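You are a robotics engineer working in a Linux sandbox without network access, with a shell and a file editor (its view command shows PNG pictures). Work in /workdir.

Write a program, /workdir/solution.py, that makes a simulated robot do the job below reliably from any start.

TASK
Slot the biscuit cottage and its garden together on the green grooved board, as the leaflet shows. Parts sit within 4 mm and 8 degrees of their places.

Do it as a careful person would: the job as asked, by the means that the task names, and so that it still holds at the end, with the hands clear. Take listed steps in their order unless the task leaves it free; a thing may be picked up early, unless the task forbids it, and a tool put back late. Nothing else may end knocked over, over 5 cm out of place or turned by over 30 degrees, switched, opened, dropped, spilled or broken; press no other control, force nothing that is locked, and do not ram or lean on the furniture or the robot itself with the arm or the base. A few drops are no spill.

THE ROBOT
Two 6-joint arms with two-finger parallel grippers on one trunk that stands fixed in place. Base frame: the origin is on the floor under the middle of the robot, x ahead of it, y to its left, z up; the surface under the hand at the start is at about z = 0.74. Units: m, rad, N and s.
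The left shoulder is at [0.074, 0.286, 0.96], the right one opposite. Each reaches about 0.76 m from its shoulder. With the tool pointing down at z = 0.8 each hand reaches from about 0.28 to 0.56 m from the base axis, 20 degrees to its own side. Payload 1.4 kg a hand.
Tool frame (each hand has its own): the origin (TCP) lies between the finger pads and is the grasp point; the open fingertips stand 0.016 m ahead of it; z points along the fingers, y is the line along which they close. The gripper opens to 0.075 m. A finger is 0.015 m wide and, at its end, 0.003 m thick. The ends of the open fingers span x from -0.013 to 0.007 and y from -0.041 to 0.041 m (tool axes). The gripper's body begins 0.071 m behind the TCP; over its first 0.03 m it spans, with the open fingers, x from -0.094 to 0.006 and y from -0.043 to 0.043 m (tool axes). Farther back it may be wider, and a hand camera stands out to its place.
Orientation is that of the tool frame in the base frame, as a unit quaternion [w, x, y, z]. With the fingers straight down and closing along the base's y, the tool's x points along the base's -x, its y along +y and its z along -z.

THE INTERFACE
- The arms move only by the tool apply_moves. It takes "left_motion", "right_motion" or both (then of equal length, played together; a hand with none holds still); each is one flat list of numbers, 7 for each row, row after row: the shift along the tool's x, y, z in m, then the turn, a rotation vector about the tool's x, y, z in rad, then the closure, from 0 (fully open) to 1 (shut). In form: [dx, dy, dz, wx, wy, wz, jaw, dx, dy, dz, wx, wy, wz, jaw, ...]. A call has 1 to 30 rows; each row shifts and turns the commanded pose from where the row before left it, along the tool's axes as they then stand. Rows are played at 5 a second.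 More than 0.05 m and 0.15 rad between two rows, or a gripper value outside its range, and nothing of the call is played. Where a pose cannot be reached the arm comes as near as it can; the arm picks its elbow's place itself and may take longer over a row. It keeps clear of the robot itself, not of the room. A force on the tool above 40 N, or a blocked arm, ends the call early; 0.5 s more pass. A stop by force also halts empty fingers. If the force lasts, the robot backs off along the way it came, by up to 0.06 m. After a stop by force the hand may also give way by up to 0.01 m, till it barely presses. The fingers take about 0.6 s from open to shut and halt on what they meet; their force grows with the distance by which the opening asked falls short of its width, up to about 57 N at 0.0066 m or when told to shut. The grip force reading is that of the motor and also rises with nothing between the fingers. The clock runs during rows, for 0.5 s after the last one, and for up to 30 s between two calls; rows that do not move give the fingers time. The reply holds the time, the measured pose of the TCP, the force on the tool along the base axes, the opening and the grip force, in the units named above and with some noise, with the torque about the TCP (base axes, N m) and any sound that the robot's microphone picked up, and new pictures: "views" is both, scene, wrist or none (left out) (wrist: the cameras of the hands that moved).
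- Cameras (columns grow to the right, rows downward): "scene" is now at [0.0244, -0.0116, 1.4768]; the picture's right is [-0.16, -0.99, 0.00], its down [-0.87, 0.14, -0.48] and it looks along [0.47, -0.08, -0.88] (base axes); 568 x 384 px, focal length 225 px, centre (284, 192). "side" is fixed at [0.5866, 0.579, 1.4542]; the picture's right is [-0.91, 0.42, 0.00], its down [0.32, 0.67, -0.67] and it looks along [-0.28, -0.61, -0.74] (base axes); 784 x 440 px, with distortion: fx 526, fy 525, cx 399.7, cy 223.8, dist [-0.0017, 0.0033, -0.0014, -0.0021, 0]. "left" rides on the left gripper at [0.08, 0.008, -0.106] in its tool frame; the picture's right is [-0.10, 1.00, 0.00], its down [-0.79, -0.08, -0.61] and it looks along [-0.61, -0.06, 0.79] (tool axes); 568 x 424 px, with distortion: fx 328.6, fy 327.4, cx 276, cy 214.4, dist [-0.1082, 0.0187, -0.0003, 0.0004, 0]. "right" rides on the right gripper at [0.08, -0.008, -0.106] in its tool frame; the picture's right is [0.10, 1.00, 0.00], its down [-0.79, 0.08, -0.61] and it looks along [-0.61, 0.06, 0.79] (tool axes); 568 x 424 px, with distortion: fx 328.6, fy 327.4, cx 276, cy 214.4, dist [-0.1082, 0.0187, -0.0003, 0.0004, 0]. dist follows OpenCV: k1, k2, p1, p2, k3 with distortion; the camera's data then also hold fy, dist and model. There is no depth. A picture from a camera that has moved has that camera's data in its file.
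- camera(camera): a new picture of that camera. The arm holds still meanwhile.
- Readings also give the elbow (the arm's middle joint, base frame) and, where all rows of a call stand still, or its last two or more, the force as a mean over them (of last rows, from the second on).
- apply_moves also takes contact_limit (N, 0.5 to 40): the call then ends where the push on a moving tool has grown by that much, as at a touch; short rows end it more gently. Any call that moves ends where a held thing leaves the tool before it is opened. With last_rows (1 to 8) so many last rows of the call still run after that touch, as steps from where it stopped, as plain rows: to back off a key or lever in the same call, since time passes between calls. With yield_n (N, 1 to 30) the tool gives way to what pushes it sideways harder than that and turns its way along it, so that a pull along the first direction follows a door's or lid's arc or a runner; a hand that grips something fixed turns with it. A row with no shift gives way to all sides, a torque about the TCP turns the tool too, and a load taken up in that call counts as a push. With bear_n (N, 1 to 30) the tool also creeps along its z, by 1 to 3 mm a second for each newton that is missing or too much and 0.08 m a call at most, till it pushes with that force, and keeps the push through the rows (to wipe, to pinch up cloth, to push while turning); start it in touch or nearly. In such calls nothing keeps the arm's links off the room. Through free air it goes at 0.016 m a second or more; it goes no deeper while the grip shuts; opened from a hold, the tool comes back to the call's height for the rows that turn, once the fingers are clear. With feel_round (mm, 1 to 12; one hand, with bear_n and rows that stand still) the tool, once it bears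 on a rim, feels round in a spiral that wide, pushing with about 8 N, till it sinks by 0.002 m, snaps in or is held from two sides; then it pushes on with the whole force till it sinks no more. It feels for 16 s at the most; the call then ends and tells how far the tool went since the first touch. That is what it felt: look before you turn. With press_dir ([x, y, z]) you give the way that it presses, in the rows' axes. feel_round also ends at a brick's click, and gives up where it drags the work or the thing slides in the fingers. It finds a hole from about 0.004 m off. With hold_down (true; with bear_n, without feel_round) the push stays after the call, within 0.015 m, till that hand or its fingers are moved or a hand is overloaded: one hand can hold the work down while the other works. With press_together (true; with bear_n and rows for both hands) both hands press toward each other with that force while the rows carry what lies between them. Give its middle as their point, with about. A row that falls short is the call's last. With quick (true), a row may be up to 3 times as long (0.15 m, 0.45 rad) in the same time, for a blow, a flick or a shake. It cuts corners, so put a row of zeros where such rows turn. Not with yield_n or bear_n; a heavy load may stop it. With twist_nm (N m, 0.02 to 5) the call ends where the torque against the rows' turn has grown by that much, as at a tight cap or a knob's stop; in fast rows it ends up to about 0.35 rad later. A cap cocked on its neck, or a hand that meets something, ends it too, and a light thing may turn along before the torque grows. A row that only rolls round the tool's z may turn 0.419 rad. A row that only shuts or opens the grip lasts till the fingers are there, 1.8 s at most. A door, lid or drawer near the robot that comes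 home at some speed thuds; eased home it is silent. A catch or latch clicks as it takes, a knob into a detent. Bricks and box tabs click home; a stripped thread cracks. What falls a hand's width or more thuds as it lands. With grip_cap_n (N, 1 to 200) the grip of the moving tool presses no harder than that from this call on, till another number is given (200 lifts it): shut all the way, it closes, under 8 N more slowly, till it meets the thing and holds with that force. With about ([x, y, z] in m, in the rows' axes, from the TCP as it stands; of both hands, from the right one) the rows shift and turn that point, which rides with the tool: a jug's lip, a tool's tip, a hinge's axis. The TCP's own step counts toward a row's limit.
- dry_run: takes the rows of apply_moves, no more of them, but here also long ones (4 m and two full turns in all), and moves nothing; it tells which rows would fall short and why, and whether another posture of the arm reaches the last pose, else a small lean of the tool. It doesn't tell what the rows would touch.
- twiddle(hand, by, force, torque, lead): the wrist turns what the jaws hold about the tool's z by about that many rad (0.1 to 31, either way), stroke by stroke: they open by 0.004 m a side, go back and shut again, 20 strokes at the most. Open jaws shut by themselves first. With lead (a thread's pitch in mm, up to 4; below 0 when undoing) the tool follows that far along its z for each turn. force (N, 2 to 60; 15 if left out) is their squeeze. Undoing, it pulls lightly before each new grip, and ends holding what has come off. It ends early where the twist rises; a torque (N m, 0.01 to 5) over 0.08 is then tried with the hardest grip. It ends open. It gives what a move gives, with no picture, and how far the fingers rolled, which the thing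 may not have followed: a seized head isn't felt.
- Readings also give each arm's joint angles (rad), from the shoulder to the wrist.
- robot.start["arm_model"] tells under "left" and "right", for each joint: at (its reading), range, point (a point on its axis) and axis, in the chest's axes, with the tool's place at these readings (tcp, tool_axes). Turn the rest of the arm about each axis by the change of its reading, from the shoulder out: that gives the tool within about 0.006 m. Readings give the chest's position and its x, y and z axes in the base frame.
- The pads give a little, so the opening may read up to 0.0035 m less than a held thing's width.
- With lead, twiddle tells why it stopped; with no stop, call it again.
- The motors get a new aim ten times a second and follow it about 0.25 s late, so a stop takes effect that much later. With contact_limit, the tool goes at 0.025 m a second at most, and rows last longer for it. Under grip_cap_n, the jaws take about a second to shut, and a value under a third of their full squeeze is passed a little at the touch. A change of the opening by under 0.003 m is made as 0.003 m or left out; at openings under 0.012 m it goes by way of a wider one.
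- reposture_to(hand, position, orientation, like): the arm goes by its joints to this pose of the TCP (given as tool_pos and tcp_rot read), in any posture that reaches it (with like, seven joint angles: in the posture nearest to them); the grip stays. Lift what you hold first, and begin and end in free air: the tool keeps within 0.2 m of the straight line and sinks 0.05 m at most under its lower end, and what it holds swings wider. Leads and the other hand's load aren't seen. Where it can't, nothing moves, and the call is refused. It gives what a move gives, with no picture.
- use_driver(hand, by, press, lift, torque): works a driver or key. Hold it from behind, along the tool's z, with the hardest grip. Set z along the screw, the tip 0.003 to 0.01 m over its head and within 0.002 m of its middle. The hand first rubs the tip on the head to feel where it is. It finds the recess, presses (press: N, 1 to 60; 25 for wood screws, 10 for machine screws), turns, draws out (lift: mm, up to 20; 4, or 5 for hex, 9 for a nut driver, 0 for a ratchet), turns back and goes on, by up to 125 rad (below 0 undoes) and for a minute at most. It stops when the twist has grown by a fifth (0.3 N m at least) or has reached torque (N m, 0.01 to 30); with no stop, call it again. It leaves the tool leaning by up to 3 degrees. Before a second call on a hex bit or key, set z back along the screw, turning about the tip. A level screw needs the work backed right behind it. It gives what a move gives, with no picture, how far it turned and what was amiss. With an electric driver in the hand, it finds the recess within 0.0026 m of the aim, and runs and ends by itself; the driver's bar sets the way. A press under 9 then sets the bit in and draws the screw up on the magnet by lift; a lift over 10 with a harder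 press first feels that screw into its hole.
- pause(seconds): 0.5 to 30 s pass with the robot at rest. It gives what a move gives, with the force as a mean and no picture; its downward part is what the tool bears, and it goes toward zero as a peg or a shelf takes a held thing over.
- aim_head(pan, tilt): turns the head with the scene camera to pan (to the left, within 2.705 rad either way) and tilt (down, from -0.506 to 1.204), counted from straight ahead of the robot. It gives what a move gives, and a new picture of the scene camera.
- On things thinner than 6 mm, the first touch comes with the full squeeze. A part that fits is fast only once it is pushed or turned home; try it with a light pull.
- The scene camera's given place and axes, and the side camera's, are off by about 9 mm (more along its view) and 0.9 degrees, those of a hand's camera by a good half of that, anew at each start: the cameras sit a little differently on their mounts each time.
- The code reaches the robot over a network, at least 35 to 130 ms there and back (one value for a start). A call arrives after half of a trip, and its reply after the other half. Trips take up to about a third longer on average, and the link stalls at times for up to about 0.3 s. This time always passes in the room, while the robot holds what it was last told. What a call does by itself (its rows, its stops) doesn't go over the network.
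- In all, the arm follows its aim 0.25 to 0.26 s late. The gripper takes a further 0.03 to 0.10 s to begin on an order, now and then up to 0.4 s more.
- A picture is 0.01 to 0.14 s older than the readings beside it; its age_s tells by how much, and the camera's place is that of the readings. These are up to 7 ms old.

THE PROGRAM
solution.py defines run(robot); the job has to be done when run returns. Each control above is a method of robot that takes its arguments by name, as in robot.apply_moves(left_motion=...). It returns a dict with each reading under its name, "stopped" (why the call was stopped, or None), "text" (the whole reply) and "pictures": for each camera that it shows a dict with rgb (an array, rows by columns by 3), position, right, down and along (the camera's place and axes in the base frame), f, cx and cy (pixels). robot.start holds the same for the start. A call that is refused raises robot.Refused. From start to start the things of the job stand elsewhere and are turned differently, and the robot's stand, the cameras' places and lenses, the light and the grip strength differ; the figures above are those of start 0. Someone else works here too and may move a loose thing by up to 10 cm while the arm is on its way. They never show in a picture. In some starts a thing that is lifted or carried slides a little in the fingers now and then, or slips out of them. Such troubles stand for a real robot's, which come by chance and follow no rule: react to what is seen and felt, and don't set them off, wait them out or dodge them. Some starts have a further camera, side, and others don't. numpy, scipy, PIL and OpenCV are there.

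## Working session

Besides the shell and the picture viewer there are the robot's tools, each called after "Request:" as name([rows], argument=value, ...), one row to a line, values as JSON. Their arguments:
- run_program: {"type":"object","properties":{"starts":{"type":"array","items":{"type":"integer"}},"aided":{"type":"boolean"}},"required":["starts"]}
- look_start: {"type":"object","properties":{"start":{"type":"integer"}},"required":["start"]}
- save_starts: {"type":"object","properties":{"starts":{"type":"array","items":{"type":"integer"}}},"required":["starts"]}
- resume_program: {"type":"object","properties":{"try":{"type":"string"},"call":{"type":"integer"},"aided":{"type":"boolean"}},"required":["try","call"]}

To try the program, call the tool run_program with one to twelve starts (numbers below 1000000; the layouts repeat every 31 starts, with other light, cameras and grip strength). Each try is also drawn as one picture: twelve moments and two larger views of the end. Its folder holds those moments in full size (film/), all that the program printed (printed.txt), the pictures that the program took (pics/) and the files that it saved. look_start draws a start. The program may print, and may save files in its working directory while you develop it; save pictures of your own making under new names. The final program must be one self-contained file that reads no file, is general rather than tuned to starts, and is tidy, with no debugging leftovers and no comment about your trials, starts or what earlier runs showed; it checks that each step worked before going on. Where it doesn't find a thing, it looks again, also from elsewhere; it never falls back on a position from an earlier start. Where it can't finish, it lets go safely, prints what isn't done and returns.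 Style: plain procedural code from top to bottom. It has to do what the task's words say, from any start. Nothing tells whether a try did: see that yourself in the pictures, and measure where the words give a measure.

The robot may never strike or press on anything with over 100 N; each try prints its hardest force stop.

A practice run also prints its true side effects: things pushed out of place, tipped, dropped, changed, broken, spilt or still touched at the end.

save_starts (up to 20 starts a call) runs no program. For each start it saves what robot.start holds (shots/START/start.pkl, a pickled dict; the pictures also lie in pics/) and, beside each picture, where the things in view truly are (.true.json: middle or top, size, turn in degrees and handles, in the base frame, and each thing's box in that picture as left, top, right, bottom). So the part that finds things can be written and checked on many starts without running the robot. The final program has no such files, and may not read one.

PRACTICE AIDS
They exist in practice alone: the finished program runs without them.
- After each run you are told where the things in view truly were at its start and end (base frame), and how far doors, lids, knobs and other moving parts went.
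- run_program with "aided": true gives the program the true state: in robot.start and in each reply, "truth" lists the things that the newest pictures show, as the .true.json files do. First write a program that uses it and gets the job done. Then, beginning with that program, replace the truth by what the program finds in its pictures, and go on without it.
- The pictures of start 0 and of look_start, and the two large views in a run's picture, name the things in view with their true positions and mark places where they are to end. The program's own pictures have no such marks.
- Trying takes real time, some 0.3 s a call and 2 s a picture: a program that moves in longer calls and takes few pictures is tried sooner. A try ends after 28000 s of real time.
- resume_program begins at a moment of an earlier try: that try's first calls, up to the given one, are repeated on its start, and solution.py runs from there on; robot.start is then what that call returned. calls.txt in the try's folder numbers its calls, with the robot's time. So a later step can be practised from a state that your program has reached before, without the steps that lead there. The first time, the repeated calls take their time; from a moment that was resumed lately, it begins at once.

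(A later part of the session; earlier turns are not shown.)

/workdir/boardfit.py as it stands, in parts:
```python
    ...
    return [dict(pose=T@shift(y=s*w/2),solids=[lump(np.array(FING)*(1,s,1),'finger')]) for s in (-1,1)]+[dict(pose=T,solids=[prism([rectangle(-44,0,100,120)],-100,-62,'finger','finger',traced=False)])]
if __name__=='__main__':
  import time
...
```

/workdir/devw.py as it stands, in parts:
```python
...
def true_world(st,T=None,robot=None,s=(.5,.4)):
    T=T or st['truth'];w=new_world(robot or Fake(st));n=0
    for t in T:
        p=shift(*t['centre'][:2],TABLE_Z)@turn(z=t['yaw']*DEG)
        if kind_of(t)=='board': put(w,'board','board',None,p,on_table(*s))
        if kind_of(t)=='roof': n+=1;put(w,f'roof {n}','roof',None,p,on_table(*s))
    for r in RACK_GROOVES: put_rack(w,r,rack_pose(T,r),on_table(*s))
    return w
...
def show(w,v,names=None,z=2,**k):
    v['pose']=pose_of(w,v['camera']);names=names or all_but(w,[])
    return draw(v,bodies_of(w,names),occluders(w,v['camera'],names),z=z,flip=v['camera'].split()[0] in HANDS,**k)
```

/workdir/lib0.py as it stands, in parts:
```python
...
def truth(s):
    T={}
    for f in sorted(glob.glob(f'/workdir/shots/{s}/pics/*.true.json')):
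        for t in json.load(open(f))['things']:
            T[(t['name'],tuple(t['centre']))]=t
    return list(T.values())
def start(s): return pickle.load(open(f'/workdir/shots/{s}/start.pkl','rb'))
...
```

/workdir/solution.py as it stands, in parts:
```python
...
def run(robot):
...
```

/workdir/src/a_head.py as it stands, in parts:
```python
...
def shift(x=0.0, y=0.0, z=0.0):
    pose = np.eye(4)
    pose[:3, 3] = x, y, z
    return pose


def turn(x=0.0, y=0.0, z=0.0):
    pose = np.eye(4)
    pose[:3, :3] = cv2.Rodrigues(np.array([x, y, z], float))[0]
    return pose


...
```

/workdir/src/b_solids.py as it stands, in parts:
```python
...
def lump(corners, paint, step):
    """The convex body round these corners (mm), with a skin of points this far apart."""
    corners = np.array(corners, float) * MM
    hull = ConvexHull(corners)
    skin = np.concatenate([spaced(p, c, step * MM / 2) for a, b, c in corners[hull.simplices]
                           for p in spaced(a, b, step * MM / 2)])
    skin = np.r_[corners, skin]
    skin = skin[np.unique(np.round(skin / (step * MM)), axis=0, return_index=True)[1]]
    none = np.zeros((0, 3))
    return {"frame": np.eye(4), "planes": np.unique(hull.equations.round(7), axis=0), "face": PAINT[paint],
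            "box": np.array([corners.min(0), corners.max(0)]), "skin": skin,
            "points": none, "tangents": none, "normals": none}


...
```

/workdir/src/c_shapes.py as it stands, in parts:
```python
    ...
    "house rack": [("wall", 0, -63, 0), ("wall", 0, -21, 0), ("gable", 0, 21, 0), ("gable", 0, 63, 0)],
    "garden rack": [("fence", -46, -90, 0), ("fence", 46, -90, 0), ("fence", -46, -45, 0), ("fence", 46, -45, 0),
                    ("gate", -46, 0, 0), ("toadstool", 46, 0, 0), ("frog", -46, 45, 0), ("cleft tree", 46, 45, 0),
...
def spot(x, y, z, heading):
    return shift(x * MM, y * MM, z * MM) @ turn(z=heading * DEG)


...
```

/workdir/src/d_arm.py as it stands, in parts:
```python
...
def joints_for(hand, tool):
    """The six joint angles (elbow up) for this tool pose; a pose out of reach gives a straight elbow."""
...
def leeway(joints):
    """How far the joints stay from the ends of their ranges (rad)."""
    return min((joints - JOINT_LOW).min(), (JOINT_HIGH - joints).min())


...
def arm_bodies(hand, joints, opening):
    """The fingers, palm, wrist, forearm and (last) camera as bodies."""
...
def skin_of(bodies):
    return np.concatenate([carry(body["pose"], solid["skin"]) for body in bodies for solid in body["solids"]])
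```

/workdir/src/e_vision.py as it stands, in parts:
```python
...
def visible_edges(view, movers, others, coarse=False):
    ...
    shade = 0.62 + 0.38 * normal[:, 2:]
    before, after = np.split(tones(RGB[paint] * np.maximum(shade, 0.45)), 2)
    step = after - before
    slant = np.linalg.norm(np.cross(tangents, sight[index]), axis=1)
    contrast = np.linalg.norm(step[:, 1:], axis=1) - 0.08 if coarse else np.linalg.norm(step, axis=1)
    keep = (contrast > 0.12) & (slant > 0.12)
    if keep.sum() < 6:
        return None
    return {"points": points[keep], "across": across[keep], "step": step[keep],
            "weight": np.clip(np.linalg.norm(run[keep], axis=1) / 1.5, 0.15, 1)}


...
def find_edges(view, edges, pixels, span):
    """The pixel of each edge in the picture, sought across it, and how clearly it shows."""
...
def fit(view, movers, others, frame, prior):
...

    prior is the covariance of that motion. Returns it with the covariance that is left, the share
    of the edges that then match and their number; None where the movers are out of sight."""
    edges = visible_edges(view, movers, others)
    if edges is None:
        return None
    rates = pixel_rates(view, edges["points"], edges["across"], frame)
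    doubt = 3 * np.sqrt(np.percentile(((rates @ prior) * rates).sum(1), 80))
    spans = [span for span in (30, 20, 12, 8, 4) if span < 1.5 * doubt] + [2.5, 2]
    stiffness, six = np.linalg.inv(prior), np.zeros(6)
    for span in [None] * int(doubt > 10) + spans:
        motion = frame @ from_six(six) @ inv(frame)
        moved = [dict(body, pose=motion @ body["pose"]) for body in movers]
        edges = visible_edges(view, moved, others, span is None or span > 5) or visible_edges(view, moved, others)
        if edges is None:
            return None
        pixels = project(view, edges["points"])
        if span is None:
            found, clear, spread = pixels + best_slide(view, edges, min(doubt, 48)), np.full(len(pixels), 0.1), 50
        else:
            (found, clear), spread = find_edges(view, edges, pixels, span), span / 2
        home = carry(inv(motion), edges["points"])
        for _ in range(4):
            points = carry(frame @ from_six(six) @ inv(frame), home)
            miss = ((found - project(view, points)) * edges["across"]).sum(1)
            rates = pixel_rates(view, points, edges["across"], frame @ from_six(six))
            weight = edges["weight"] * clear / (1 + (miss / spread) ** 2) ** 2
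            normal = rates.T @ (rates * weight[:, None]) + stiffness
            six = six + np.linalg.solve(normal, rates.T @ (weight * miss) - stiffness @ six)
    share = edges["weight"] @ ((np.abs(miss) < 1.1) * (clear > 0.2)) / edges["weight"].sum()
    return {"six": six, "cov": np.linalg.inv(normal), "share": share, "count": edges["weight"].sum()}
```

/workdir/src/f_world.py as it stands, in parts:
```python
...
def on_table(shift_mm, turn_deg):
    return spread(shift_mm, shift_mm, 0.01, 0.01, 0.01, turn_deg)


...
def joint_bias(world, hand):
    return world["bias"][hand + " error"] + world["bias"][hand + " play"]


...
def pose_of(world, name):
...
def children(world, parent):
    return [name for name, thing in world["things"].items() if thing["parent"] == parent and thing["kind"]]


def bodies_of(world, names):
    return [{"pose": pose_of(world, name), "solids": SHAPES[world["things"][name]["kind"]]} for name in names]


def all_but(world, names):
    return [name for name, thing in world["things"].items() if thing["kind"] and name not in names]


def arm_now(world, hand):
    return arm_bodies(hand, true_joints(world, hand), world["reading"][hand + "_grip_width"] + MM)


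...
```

View /workdir/v/a.png

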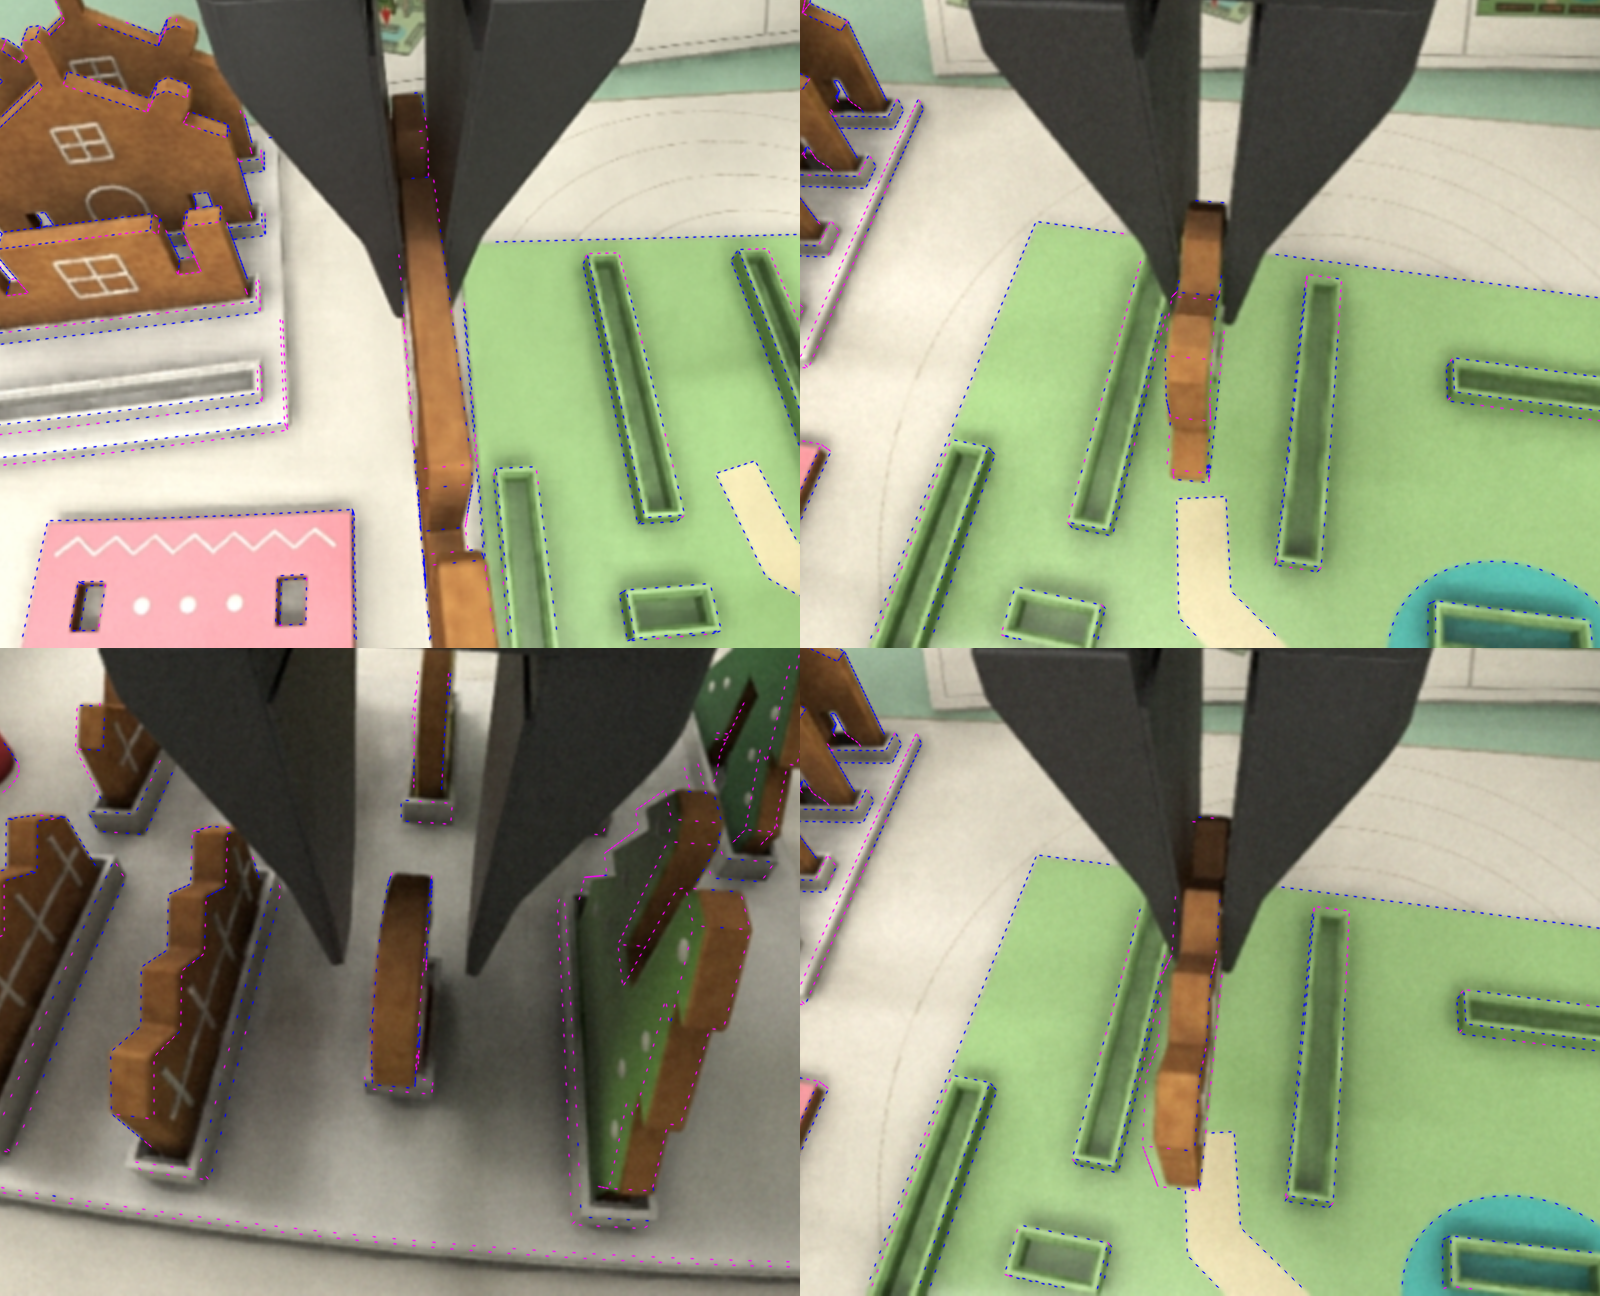

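```bash
cd /workdir
python - <<'E'
v=open('src/e_vision.py').read()
v=v.replace('''    return {"points": points[keep], "across": across[keep], "step": step[keep],
            "weight": np.clip(np.linalg.norm(run[keep], axis=1) / 1.5, 0.15, 1)}''','''    blur = np.hypot(1, 0.4 * MM * view["focal"][0] / np.linalg.norm(points - eye, axis=1))
    return {"points": points[keep], "across": across[keep], "step": step[keep], "blur": blur[keep],
            "weight": np.clip(np.linalg.norm(run[keep], axis=1) / 1.5, 0.15, 1)}''')
v=v.replace('''            (found, clear), spread = find_edges(view, edges, pixels, span), span / 2''','''            (found, clear), spread = find_edges(view, edges, pixels, span), np.maximum(span / 2, edges["blur"])''')
v=v.replace('''clear / (1 + (miss / spread) ** 2) ** 2''','''clear / (edges["blur"] * (1 + (miss / spread) ** 2)) ** 2''').replace("(np.abs(miss) < 1.1)",'(np.abs(miss) < 1.05 * edges["blur"])').replace("+ [2.5, 2]","+ [3, 2.5]").replace("spread","width")
open('src/e_vision.py','w').write(v)
b=open('src/b_solids.py').read()
b=b.replace('''"skin": skin,
            "points": none''','''"skin": skin, "pad": (0.6 * step - 1.8) * MM,
            "points": none''')
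open('src/b_solids.py','w').write(b)
E
cat > src/g_plan.py <<'E'
# ---------------------------------------------------------------- keeping clear

ARM_PADS = np.concatenate([np.full(len(solid["skin"]), solid["pad"])
                           for body in arm_bodies("left", np.zeros(6), 0) for solid in body["solids"]])
UP = np.array([0.0, 0.0, 1.0])
FAR = 0.04


def other(hand):
    return HANDS[1 - HANDS.index(hand)]


def mark_room(world):
    """Boxes to keep out of: table, the robot's own plate, side wall, the neighbouring kit, the leaflet."""
    house, garden = pose_of(world, "house rack")[:2, 3], pose_of(world, "garden rack")[:2, 3]
    back = max(skin_of(bodies_of(world, ["board", "house rack", "garden rack"]))[:, 0]) + 0.015
    world["room"] = np.array(
        [[(-1, -1, 0), (2, 1, TABLE_Z - 0.008)], [(-1, -0.45, 0.797), (0.166, 0.45, 0.853)],
         [(-1, -2, 0), (2, garden[1] - 0.22, 2)], [(0.15, house[1] + 0.11, 0), (2, 1, TABLE_Z + 0.02)],
         [(house[0] - 0.09, house[1] + 0.14, 0), (2, 1, 0.9)]]
        + [[(back + 0.4 * height, garden[1], 0), (2, 1, TABLE_Z + height + 0.06)] for height in np.arange(0, 0.25, 0.03)])


def surroundings(world, hand, without=()):
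    """What this hand has to keep clear of."""
    names = all_but(world, [*without, *children(world, hand)])
    return {"things": cKDTree(skin_of(bodies_of(world, names)), balanced_tree=False), "room": world["room"],
            "arm": cKDTree(skin_of(arm_now(world, other(hand))))}


def gap(around, points, pads=0.0):
    """The least distance of these points from the surroundings, up to FAR."""
    away = np.minimum(around["things"].query(points, distance_upper_bound=FAR + 0.02)[0],
                      around["arm"].query(points, distance_upper_bound=FAR + 0.04)[0] - 0.02)
    for low, high in around["room"]:
        if (points.min(0) < high + FAR).all() and (points.max(0) > low - FAR).all():
            away = np.minimum(away, np.linalg.norm(points - np.clip(points, low, high), axis=1))
    return min((away - pads).min(), FAR)


def arm_gap(around, hand, joints, opening):
    return gap(around, skin_of(arm_bodies(hand, joints, opening)), ARM_PADS)


def free_play(world, hand, joints):
    return leeway(joints - joint_bias(world, hand))


def strain(world, hand, tool):
    """The cost of a tool pose near the arm's limits; infinite beyond them."""
    joints = joints_for(hand, tool) - joint_bias(world, hand)
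    if leeway(joints) < 0.04:
        return np.inf
    return 6 * max(0.0, 0.16 - leeway(joints)) + 2 * max(0.0, 1.0 - joints[2])


# ---------------------------------------------------------------- choosing a grip

# x and z (mm) of spots where the fingers may pinch a biscuit's faces, and what each costs.
FACE_GRIPS = {
    "wall": [(0, 50, 0), (18, 50, 0.1), (47, 48, 0.6)],
    "gable": [(0, 86, 0), (22, 76, 0.2), (45, 55, 0.7)],
    "cleft tree": [(11, 58, 0), (19, 42, 0.2)],
    "pointed tree": [(17, 47, 0.2), (22, 32, 0.4), (0, 88, 0.8)],
    "toadstool": [(0, 39, 0)], "frog": [(0, 42, 0)], "gate": [(0, 37, 0)],
    "fence": [(0, 30, 0), (17, 30, 0.2)],
}
# Height and width (mm) where they may close on two edges instead, and what that costs.
EDGE_GRIPS = {
    "wall": [(55, 60.8, 1.5)], "gable": [(110, 7.6, 0.6)], "cleft tree": [(58, 43, 0.7), (36, 58, 0.8)],
    "pointed tree": [(58, 43, 0.4), (36, 58, 0.6)], "toadstool": [(25, 44, 1.0)], "frog": [(38, 42, 0.7)],
    "gate": [(27, 44, 0.4)], "fence": [(25, 68, 0.9)],
}
# How far above its place (mm) a part first meets what takes it.
ENTRY = {"gable": 60, "pointed tree": 72, "roof": 13, "gumdrop": 17}
SQUEEZE = {"gumdrop": 5}


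def grips_for(kind):
    """The ways to hold a part: the tool's pose in the part's frame, the width held, the cost."""
    grips = []
    for lean in np.arange(-70, 71, 7) * DEG:
        tool = turn(y=lean) @ DOWN
        across = turn(z=90 * DEG) @ tool
        cost = 0.8 * lean ** 2
        for x, z, extra in FACE_GRIPS.get(kind, []):
            grips += [(spot(side * x, 0, z, 0) @ tool, 8, cost + extra, True) for side in (-1, 1)[not x:]]
        for z, width, extra in EDGE_GRIPS.get(kind, []):
            grips.append((spot(0, 0, z, 0) @ across @ shift(z=-6 * MM), width, cost + extra, False))
        tip = shift(z=-FINGERTIP)
        dip = 6.5 * abs(np.sin(lean))
        if kind == "roof" and abs(lean) < 50 * DEG:
            grips += [(spot(x, 0, 0.5 + dip, 0) @ tool @ tip, 58, 2 * cost + abs(x) / 40, False) for x in (-14, 0, 14)]
        if kind == "gumdrop":
            grips.append((spot(0, 0, 2.5 + dip / 2, 0) @ tool @ tip @ shift(z=-4 * MM * abs(lean)), 24, cost, False))
    return [{"tool": tool, "width": width * MM, "cost": cost, "face": face} for tool, width, cost, face in grips]


def likenesses(kind):
    """The turns that leave a part looking the same."""
    count = 18 if kind == "gumdrop" else 2
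    return [turn(z=2 * np.pi * i / count) for i in range(count)]


def opening_for(grip, spare):
    """The fingers' opening with this much to spare on either side, as far as there is room for it."""
    return min(grip["width"] + 2 * (min(spare, 3 * MM) if 0.06 < grip["width"] < 0.062 else spare), FULL_OPENING)


def stations(world, hand, grip, kind, poses, height):
    """For each likeness of each of these poses of a part: the cost of holding it there, if it can be."""
    found = []
    for key, pose in poses.items():
        for likeness in likenesses(kind):
            tools = [pose @ shift(z=z) @ likeness @ grip["tool"] for z in (0, height)]
            cost = strain(world, hand, tools[0])
            cost = max(cost, strain(world, hand, tools[1])) if np.isfinite(cost) else cost
            if np.isfinite(cost):
                found.append({"key": key, "likeness": likeness, "tools": tools, "cost": cost})
    return sorted(found, key=lambda station: station["cost"])


def best_station(around, hand, found, opening, budget):
    """The cheapest of these stations once the room round the hand is counted in."""
    best = None
    for station in found:
        if station["cost"] >= budget:
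            break
        room = min(arm_gap(around[station["key"]], hand, joints_for(hand, tool), opening) for tool in station["tools"])
        cost = station["cost"] + (max(0.0, 8 * MM - room) / (5 * MM)) ** 2
        if room > 1.5 * MM and cost < budget:
            best, budget = dict(station, cost=cost), cost
    return best


def plan_move(world, name, targets, barred=()):
    """The best hand and grip for taking this part to one of the targets (poses by key); None if there is none."""
    kind = world["things"][name]["kind"]
    options = []
    for hand in HANDS:
        for number, grip in enumerate(grips_for(kind)):
            picks = (hand, number) not in barred and stations(world, hand, grip, kind, {name: pose_of(world, name)}, 0.018)
            places = picks and stations(world, hand, grip, kind, targets, (ENTRY.get(kind, RAIL) + 10) * MM)
            if places:
                options.append((grip["cost"] + picks[0]["cost"] + places[0]["cost"], hand, number, grip, picks, places))
    around = {hand: dict(surroundings(world, hand, [name]), arm=cKDTree([(9, 9, 9)])) for hand in HANDS}
    best = {"cost": np.inf}
    for least, hand, number, grip, picks, places in sorted(options, key=lambda option: option[0]):
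        if least >= best["cost"]:
            break
        budget = best["cost"] - grip["cost"]
        pick = best_station({name: around[hand]}, hand, picks, opening_for(grip, 8 * MM), budget - places[0]["cost"])
        place = pick and best_station(dict.fromkeys(targets, around[hand]), hand, places, opening_for(grip, 4 * MM),
                                      budget - pick["cost"])
        if place:
            best = {"cost": grip["cost"] + pick["cost"] + place["cost"], "hand": hand, "grip": grip, "number": number,
                    "pick": pick["likeness"], "key": place["key"], "place": place["likeness"]}
    return best if "hand" in best else None


E
cat > plantest.py <<'E'
from devw import *
import time,sys
from multiprocessing import Pool
def one(s):
    st=start(s);w=true_world(st,truth(s));mark_room(w);rng=np.random.default_rng(s)
    for h in HANDS: w['bias'][h+' error']=rng.normal(0,.025,6)*(s>=0)
    g=pose_of(w,'garden rack')[:3,3]
    for i,(dx,dy) in enumerate(((-.17,.03),(.05,-.14))): put(w,f'gumdrop {i+1}','gumdrop',None,shift(max(g[0]+dx,.22),g[1]+dy,.74),on_table(1,1))
    out=[];t0=time.time()
    for kind in ORDER:
        free=dict(enumerate(PLACES[kind]))
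        names=sorted([n for n,t in w['things'].items() if t['kind']==kind],key=lambda n:pose_of(w,n)[0,3]*(-1 if kind=='roof' else 1))
        for n in names:
            B=pose_of(w,'board');p=plan_move(w,n,{k:B@v for k,v in free.items()})
            k=p['key'] if p else list(free)[0]
            put(w,n,kind,'board',free.pop(k),GROOVE_PLAY)
            if p:
                T=p['grip']['tool'];lean=np.degrees(np.arctan2(T[2,0],-T[2,2]))
                out.append('%s%s%s%+03d %.1f'%(kind[:2],p['hand'][0].upper(),'f' if p['grip']['face'] else 'e',round(lean),p['cost']))
            else: out.append('%s ****** '%kind[:2]+' ')
    b=pose_of(w,'board')
    return '%2d %.2f %4d '%(s,b[0,3],np.degrees(np.arctan2(b[1,0],b[0,0])))+'|'.join(out)+' %ds'%(time.time()-t0)
if __name__=='__main__':
    for l in Pool(2).imap(one,range(31)): print(l)
E
export OMP_NUM_THREADS=1 OPENBLAS_NUM_THREADS=1; time python plantest.py
```

```text
 0 0.32   93 clRf+00 0.0|waLf+00 0.0|waLf+21 0.7|poRf+00 0.4|gaLf-14 0.2|gaLf+00 0.0|roLe+00 0.0|ro ******  |toRe+00 1.0|frRf+00 0.2|guRe+00 0.0|guRe+00 0.0|gaRf-07 0.0|feRf+00 0.2|feRf+00 0.2|feRf-21 0.6|feRf-28 0.6 8s
 1 0.42    5 clRf-42 0.4|waLf+00 0.0|waLf+21 1.1|poRe-35 1.6|gaLf-14 0.2|gaLe-21 0.7|roLe+00 0.0|roLe+28 2.2|toRe-42 1.4|frRe-28 0.9|guRe-07 0.0|guRe-21 0.1|gaRf+00 0.0|feRf+00 0.2|feRf-14 0.4|feRf-42 0.8|feRf-42 2.9 12s
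 2 0.42  -94 clRf+00 0.0|waLf-07 0.0|waLe-21 1.6|poRe-21 0.5|gaLf-14 0.2|gaLe-28 0.8|roLe+00 0.0|roRe-35 0.6|toRe-42 1.4|frRf-14 0.0|guRe-21 0.1|guRe-35 0.4|gaRf+00 0.0|feRf+00 0.2|feRf+00 0.2|feRf-07 0.3|feRf-42 0.6 8s
 3 0.36  -13 clRf-21 0.1|waLf+00 0.0|waLf+21 0.7|poRe-28 0.6|gaLf-14 0.2|gaLf+00 0.0|roLe-07 0.0|ro ******  |toRe-42 1.4|frRf+00 0.0|guRe+00 0.0|guRe+00 0.0|gaRf+00 0.0|feRf+00 0.2|feRf+00 0.2|feRf-07 0.3|fe ******   12s
 4 0.52  -91 clRe-28 0.9|waLf-28 0.6|waLe-56 2.3|po ******  |gaLe-35 1.0|gaLe-49 1.2|roLe-14 0.1|roRe-35 0.7|toRe-42 1.4|frRf-14 0.0|guRe-35 0.5|guRe-42 0.9|gaRf-07 0.0|feRf+00 0.2|feRf-07 0.3|feRf-21 0.6|feRf-49 0.7 5s
 5 0.37  -86 clRf+00 0.0|waLf+00 0.0|waLf+00 1.4|poRe-28 0.6|gaLf-14 0.2|gaLf-14 0.0|roLe+00 0.0|ro ******  |to ******  |frRf-14 0.0|guRe-14 0.0|guRe-28 0.2|gaRf+00 0.0|feRf+00 0.2|feRf+00 0.2|feRf-07 0.3|feRf+14 1.3 10s
 6 0.39   95 clRf+00 0.4|waLf-07 0.0|waLe-28 1.7|poRe-28 0.6|gaLe-35 0.9|gaLe-42 1.1|roLe+00 0.0|roRe-35 0.7|toRe+00 1.3|frRf+00 0.3|guRe+00 0.0|guRe-21 0.1|gaRf-07 0.0|feRf+00 0.2|feRf+00 0.2|feRf-14 0.5|feRf-21 0.6 6s
 7 0.47  -86 clRf-35 0.7|waLf-14 0.1|waLe-35 1.8|poRe-35 0.9|gaLe-28 0.8|gaLe-42 1.0|roLe+00 0.0|roRe-28 0.4|toRe-42 1.4|frRf+00 0.5|guRe-28 0.2|guRe-35 0.7|gaRf+00 0.0|feRf+00 0.2|feRf+00 0.2|feRf-07 0.3|feRf-42 0.6 6s
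 8 0.49  -90 clRe-35 1.0|waRf-56 1.6|waLe-56 2.6|poRe-42 1.2|gaLe-49 1.2|gaLe-63 1.6|roLe-14 0.1|roRe-35 0.6|toRe-42 1.4|frRe-28 0.9|guRe+07 0.0|guRe-28 1.9|gaRf+00 0.5|feRf+00 0.2|feRf+00 0.2|feRf-07 0.3|feRf-42 0.6 7s
 9 0.45    7 clRf-42 0.4|waLf+00 0.0|waLf+00 1.2|poRe-42 2.2|gaLe-28 0.8|gaLe-35 0.9|roLe+00 0.0|ro ******  |toRe-42 1.4|frRe-35 1.2|guRe-14 0.0|guRe-28 0.2|gaRf-07 0.0|feRf+00 0.2|feRf-21 0.6|feRf-42 0.6|fe ******   9s
10 0.49  -84 clRf+21 0.8|waLf-21 0.1|waLe-35 1.8|poRf-63 1.9|gaLe-28 0.8|gaLe-42 1.0|roLe-07 0.0|roRe-28 0.4|toRe-42 1.4|frRf+07 0.0|guLe-35 0.3|guRe-35 1.1|gaRf+00 0.0|feRf+00 0.2|feRf-07 0.3|feRf-07 0.4|feRf-42 0.6 7s
11 0.51  -96 clRf-28 0.2|waLf-28 0.9|waLe-56 2.7|poRe-35 1.0|gaLe-35 0.9|gaLe-49 1.2|roLe-21 0.2|roRe-14 0.1|toRe-42 1.4|frRf-14 0.0|guRe-35 0.4|guRe-35 1.1|gaRf+00 0.0|feRf+00 0.2|feRf-07 0.3|feRf-14 0.5|feRf-42 0.6 6s
12 0.38 -169 clRf+00 0.0|waLf-14 0.1|waLe-28 1.9|poRf+00 0.4|gaLf-21 0.3|gaLe-42 1.0|roLe-07 0.0|ro ******  |toRe-07 2.4|frRf-14 0.0|guRe-07 0.0|guRe-07 0.0|gaRf-07 0.0|feRf+00 0.2|feRf+00 0.2|feRf-21 0.6|fe ******   10s
13 0.46  -98 clRf-35 0.4|waLf-21 0.1|waLe-49 2.1|poRe-28 0.6|gaLe-28 0.8|gaLe-42 1.0|roLe-14 0.1|roRe-28 0.4|toRe-42 1.4|frRf-21 0.2|guRe-21 0.1|guRe-35 0.7|gaRf+00 0.0|feRf+00 0.2|feRf+00 0.2|feRf-07 0.3|feRf-42 0.6 6s
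14 0.46  -98 clRf+00 0.0|waLf-14 0.1|waLe-42 1.9|poRe-21 0.5|gaLf+21 0.6|gaLe-42 1.0|roLe-07 0.0|roRe-28 0.4|toRe-42 1.4|frRf-14 0.0|guRe-21 0.1|guRe-28 0.5|gaRf+00 0.0|feRf+00 0.2|feRf+00 0.2|feRf-07 0.3|feRf-42 0.6 7s
15 0.37  -88 clRf+00 0.0|waLf+00 0.0|waLe-21 1.6|poRf+00 0.4|gaLf-07 0.3|gaLf-14 0.4|roLe+00 0.0|ro ******  |toRf+14 1.6|frRf-14 0.0|guRe+00 0.0|guRe-21 0.1|gaRf+00 0.0|feRf+00 0.2|feRf+00 0.2|feRf-07 0.3|feRe+00 1.2 10s
16 0.47  -89 clRf-28 0.3|waLf-14 0.0|waLe-28 1.8|poRe-35 0.8|gaLe-28 0.8|gaLe-35 0.9|roLe-07 0.0|roRe-42 0.9|toRe-42 1.4|frRf-21 0.1|guRe-35 0.3|guRe-42 0.7|gaRf+00 0.0|feRf+00 0.2|feRf-07 0.3|feRf-14 0.5|feRf-42 0.6 6s
17 0.48  -92 clRe-21 0.8|waLf-14 0.4|waLe-35 1.8|poRe-42 0.8|gaLe-35 0.9|gaLe-49 1.2|roLe-07 0.0|ro ******  |toRe-42 1.4|frRe-28 0.9|guRe-35 0.4|guRe-42 0.8|gaRf+00 0.1|feRf+00 0.2|feRf-07 0.3|feRf-14 0.5|feRf-49 0.7 4s
18 0.52    4 cl ******  |waLf+00 0.0|waLe-21 1.6|po ******  |gaLe-35 0.9|gaLe-42 1.1|roLe+00 0.0|ro ******  |toRe-42 1.4|fr ******  |guRe-28 0.3|guRe-42 0.5|gaRe-35 0.7|feRf-07 0.3|feRf-42 0.6|feRf-35 1.2|fe ******   5s
19 0.42  171 clRf+00 0.0|waLf-28 0.2|waLf+28 1.0|poRe+00 0.4|gaLf-28 0.6|gaLe-56 1.4|roLe-07 0.0|ro ******  |to ******  |frRf-14 0.0|guRe-07 0.0|guRe-21 0.1|gaRf-21 0.1|feRf+00 0.2|feRf+00 0.2|feRf-35 0.6|fe ******   6s
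20 0.45  -91 clRf+00 0.0|waLf-21 0.1|waLe-35 1.8|poRe-21 0.5|gaLf-28 0.2|gaLe-42 1.0|roLe-07 0.0|roRe-07 0.0|toRe-42 1.4|frRf-14 0.0|guRe-21 0.1|guRe-35 0.5|gaRf+00 0.0|feRf+00 0.2|feRf+00 0.2|feRf-07 0.3|feRf-42 0.6 8s
21 0.38  -95 clRf+00 0.0|waLf-07 0.0|waLe-21 1.6|poRe+00 0.4|gaLf-14 0.2|gaLf-21 0.7|roLe+00 0.0|ro ******  |toRe+21 1.7|frRf-14 0.0|gu ******  |guRe-28 0.2|gaRf+00 0.0|feRf+00 0.2|feRf+00 0.2|feRf-07 0.3|feRf-21 0.7 13s
22 0.41  -88 clRf+00 0.0|waLf+00 0.0|waLf-35 0.9|poRe-21 0.5|gaLf-14 0.2|gaLf-28 0.2|roLe+00 0.0|ro ******  |toRe-35 2.3|frRf-14 0.0|guRe-14 0.0|guRe-35 0.3|gaRf+00 0.0|feRf+00 0.2|feRf+00 0.2|feRf-07 0.3|feRf-42 0.6 9s
23 0.46  100 clRf+00 0.0|waLf-21 0.4|waRf-49 1.4|poRe-28 0.6|gaLe-49 1.3|gaLe-56 1.4|roLe+00 0.0|roRe-28 0.4|toRf+14 1.5|frRe-14 1.7|guRe+00 0.0|guRe-21 0.1|ga ******  |feRf-07 0.6|feRf-42 0.6|fe ******  |fe ******   11s
24 0.39   -4 clRf-28 0.2|waLf+00 0.0|waLf+21 0.8|poRe-35 0.7|gaLf+07 0.3|gaLe-28 0.8|roLe+00 0.0|roRe-35 1.8|toRe-42 1.4|frRf+00 0.1|guRe+00 0.0|guRe-14 0.0|gaRf+00 0.0|feRf+00 0.2|feRf+00 0.2|feRf-21 0.6|feRf-42 0.6 11s
25 0.44  178 clRf+00 0.8|waLf-35 0.7|wa ******  |poRe-28 0.6|gaLe-56 1.4|gaLe-63 1.6|roLe-07 0.0|ro ******  |to ******  |frRf-14 0.7|guRe-07 0.0|guRe-21 0.2|gaRf-14 0.0|feRf+00 0.2|feRf+00 0.2|feRf-28 0.6|fe ******   7s
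26 0.41 -163 clRf+00 0.0|waLf-14 0.0|waLe-28 1.7|poRe-21 0.5|gaLf-21 0.4|gaLe-35 0.9|roLe-07 0.0|ro ******  |to ******  |frRf-14 0.0|guRe-14 0.1|guRe-21 0.1|gaRf-21 0.1|feRf+00 0.2|feRf+00 0.2|feRf-35 0.6|fe ******   5s
27 0.41    3 clRf-14 0.1|waLf+00 0.0|waLe-21 1.6|poRe-21 0.6|gaLf+00 0.5|gaLe-28 0.8|roLe+00 0.0|ro ******  |toRe-42 1.4|frRf+00 0.0|guRe+00 0.0|guRe-21 0.1|gaRf+00 0.0|feRf+00 0.2|feRf+00 0.2|feRf+00 0.4|feRf-42 0.6 9s
28 0.34  -94 clRf+00 0.0|waLf-07 0.0|waLe-21 1.6|poRe-28 0.6|gaLf-07 0.5|gaLe-28 0.8|roLe+00 0.0|ro ******  |toRf+14 1.5|frRf-14 0.0|guRe+00 0.0|guRe+00 0.0|gaRf+00 0.0|feRf+00 0.2|feRf+00 0.2|feRf+00 0.4|feRf+21 0.9 11s
29 0.49  -89 clRe-21 0.8|waLf-21 0.1|waLf-35 1.6|poRe-35 1.3|gaLe-28 0.8|gaLe-42 1.0|roLe-07 0.0|roRe-14 0.1|toRe-42 1.4|frRf-21 0.6|guLe-42 0.4|guRe-42 0.8|gaRf+00 0.0|feRf+00 0.2|feRf-07 0.3|feRf-14 0.5|feRf-42 0.6 5s
30 0.48  -91 clRe-21 0.8|waLf-28 0.2|waLe-49 2.1|poRe-35 0.7|gaLe-35 0.9|gaLe-49 1.2|roLe-07 0.0|roRe-28 0.4|toRe-42 1.4|frRe-21 0.9|guRe-28 0.2|guRe-28 1.0|gaRf+00 0.0|feRf+00 0.2|feRf+00 0.2|feRf-07 0.3|feRf-42 0.6 5s
real	2m10.574s
user	4m15.716s
sys	0m0.546s
```

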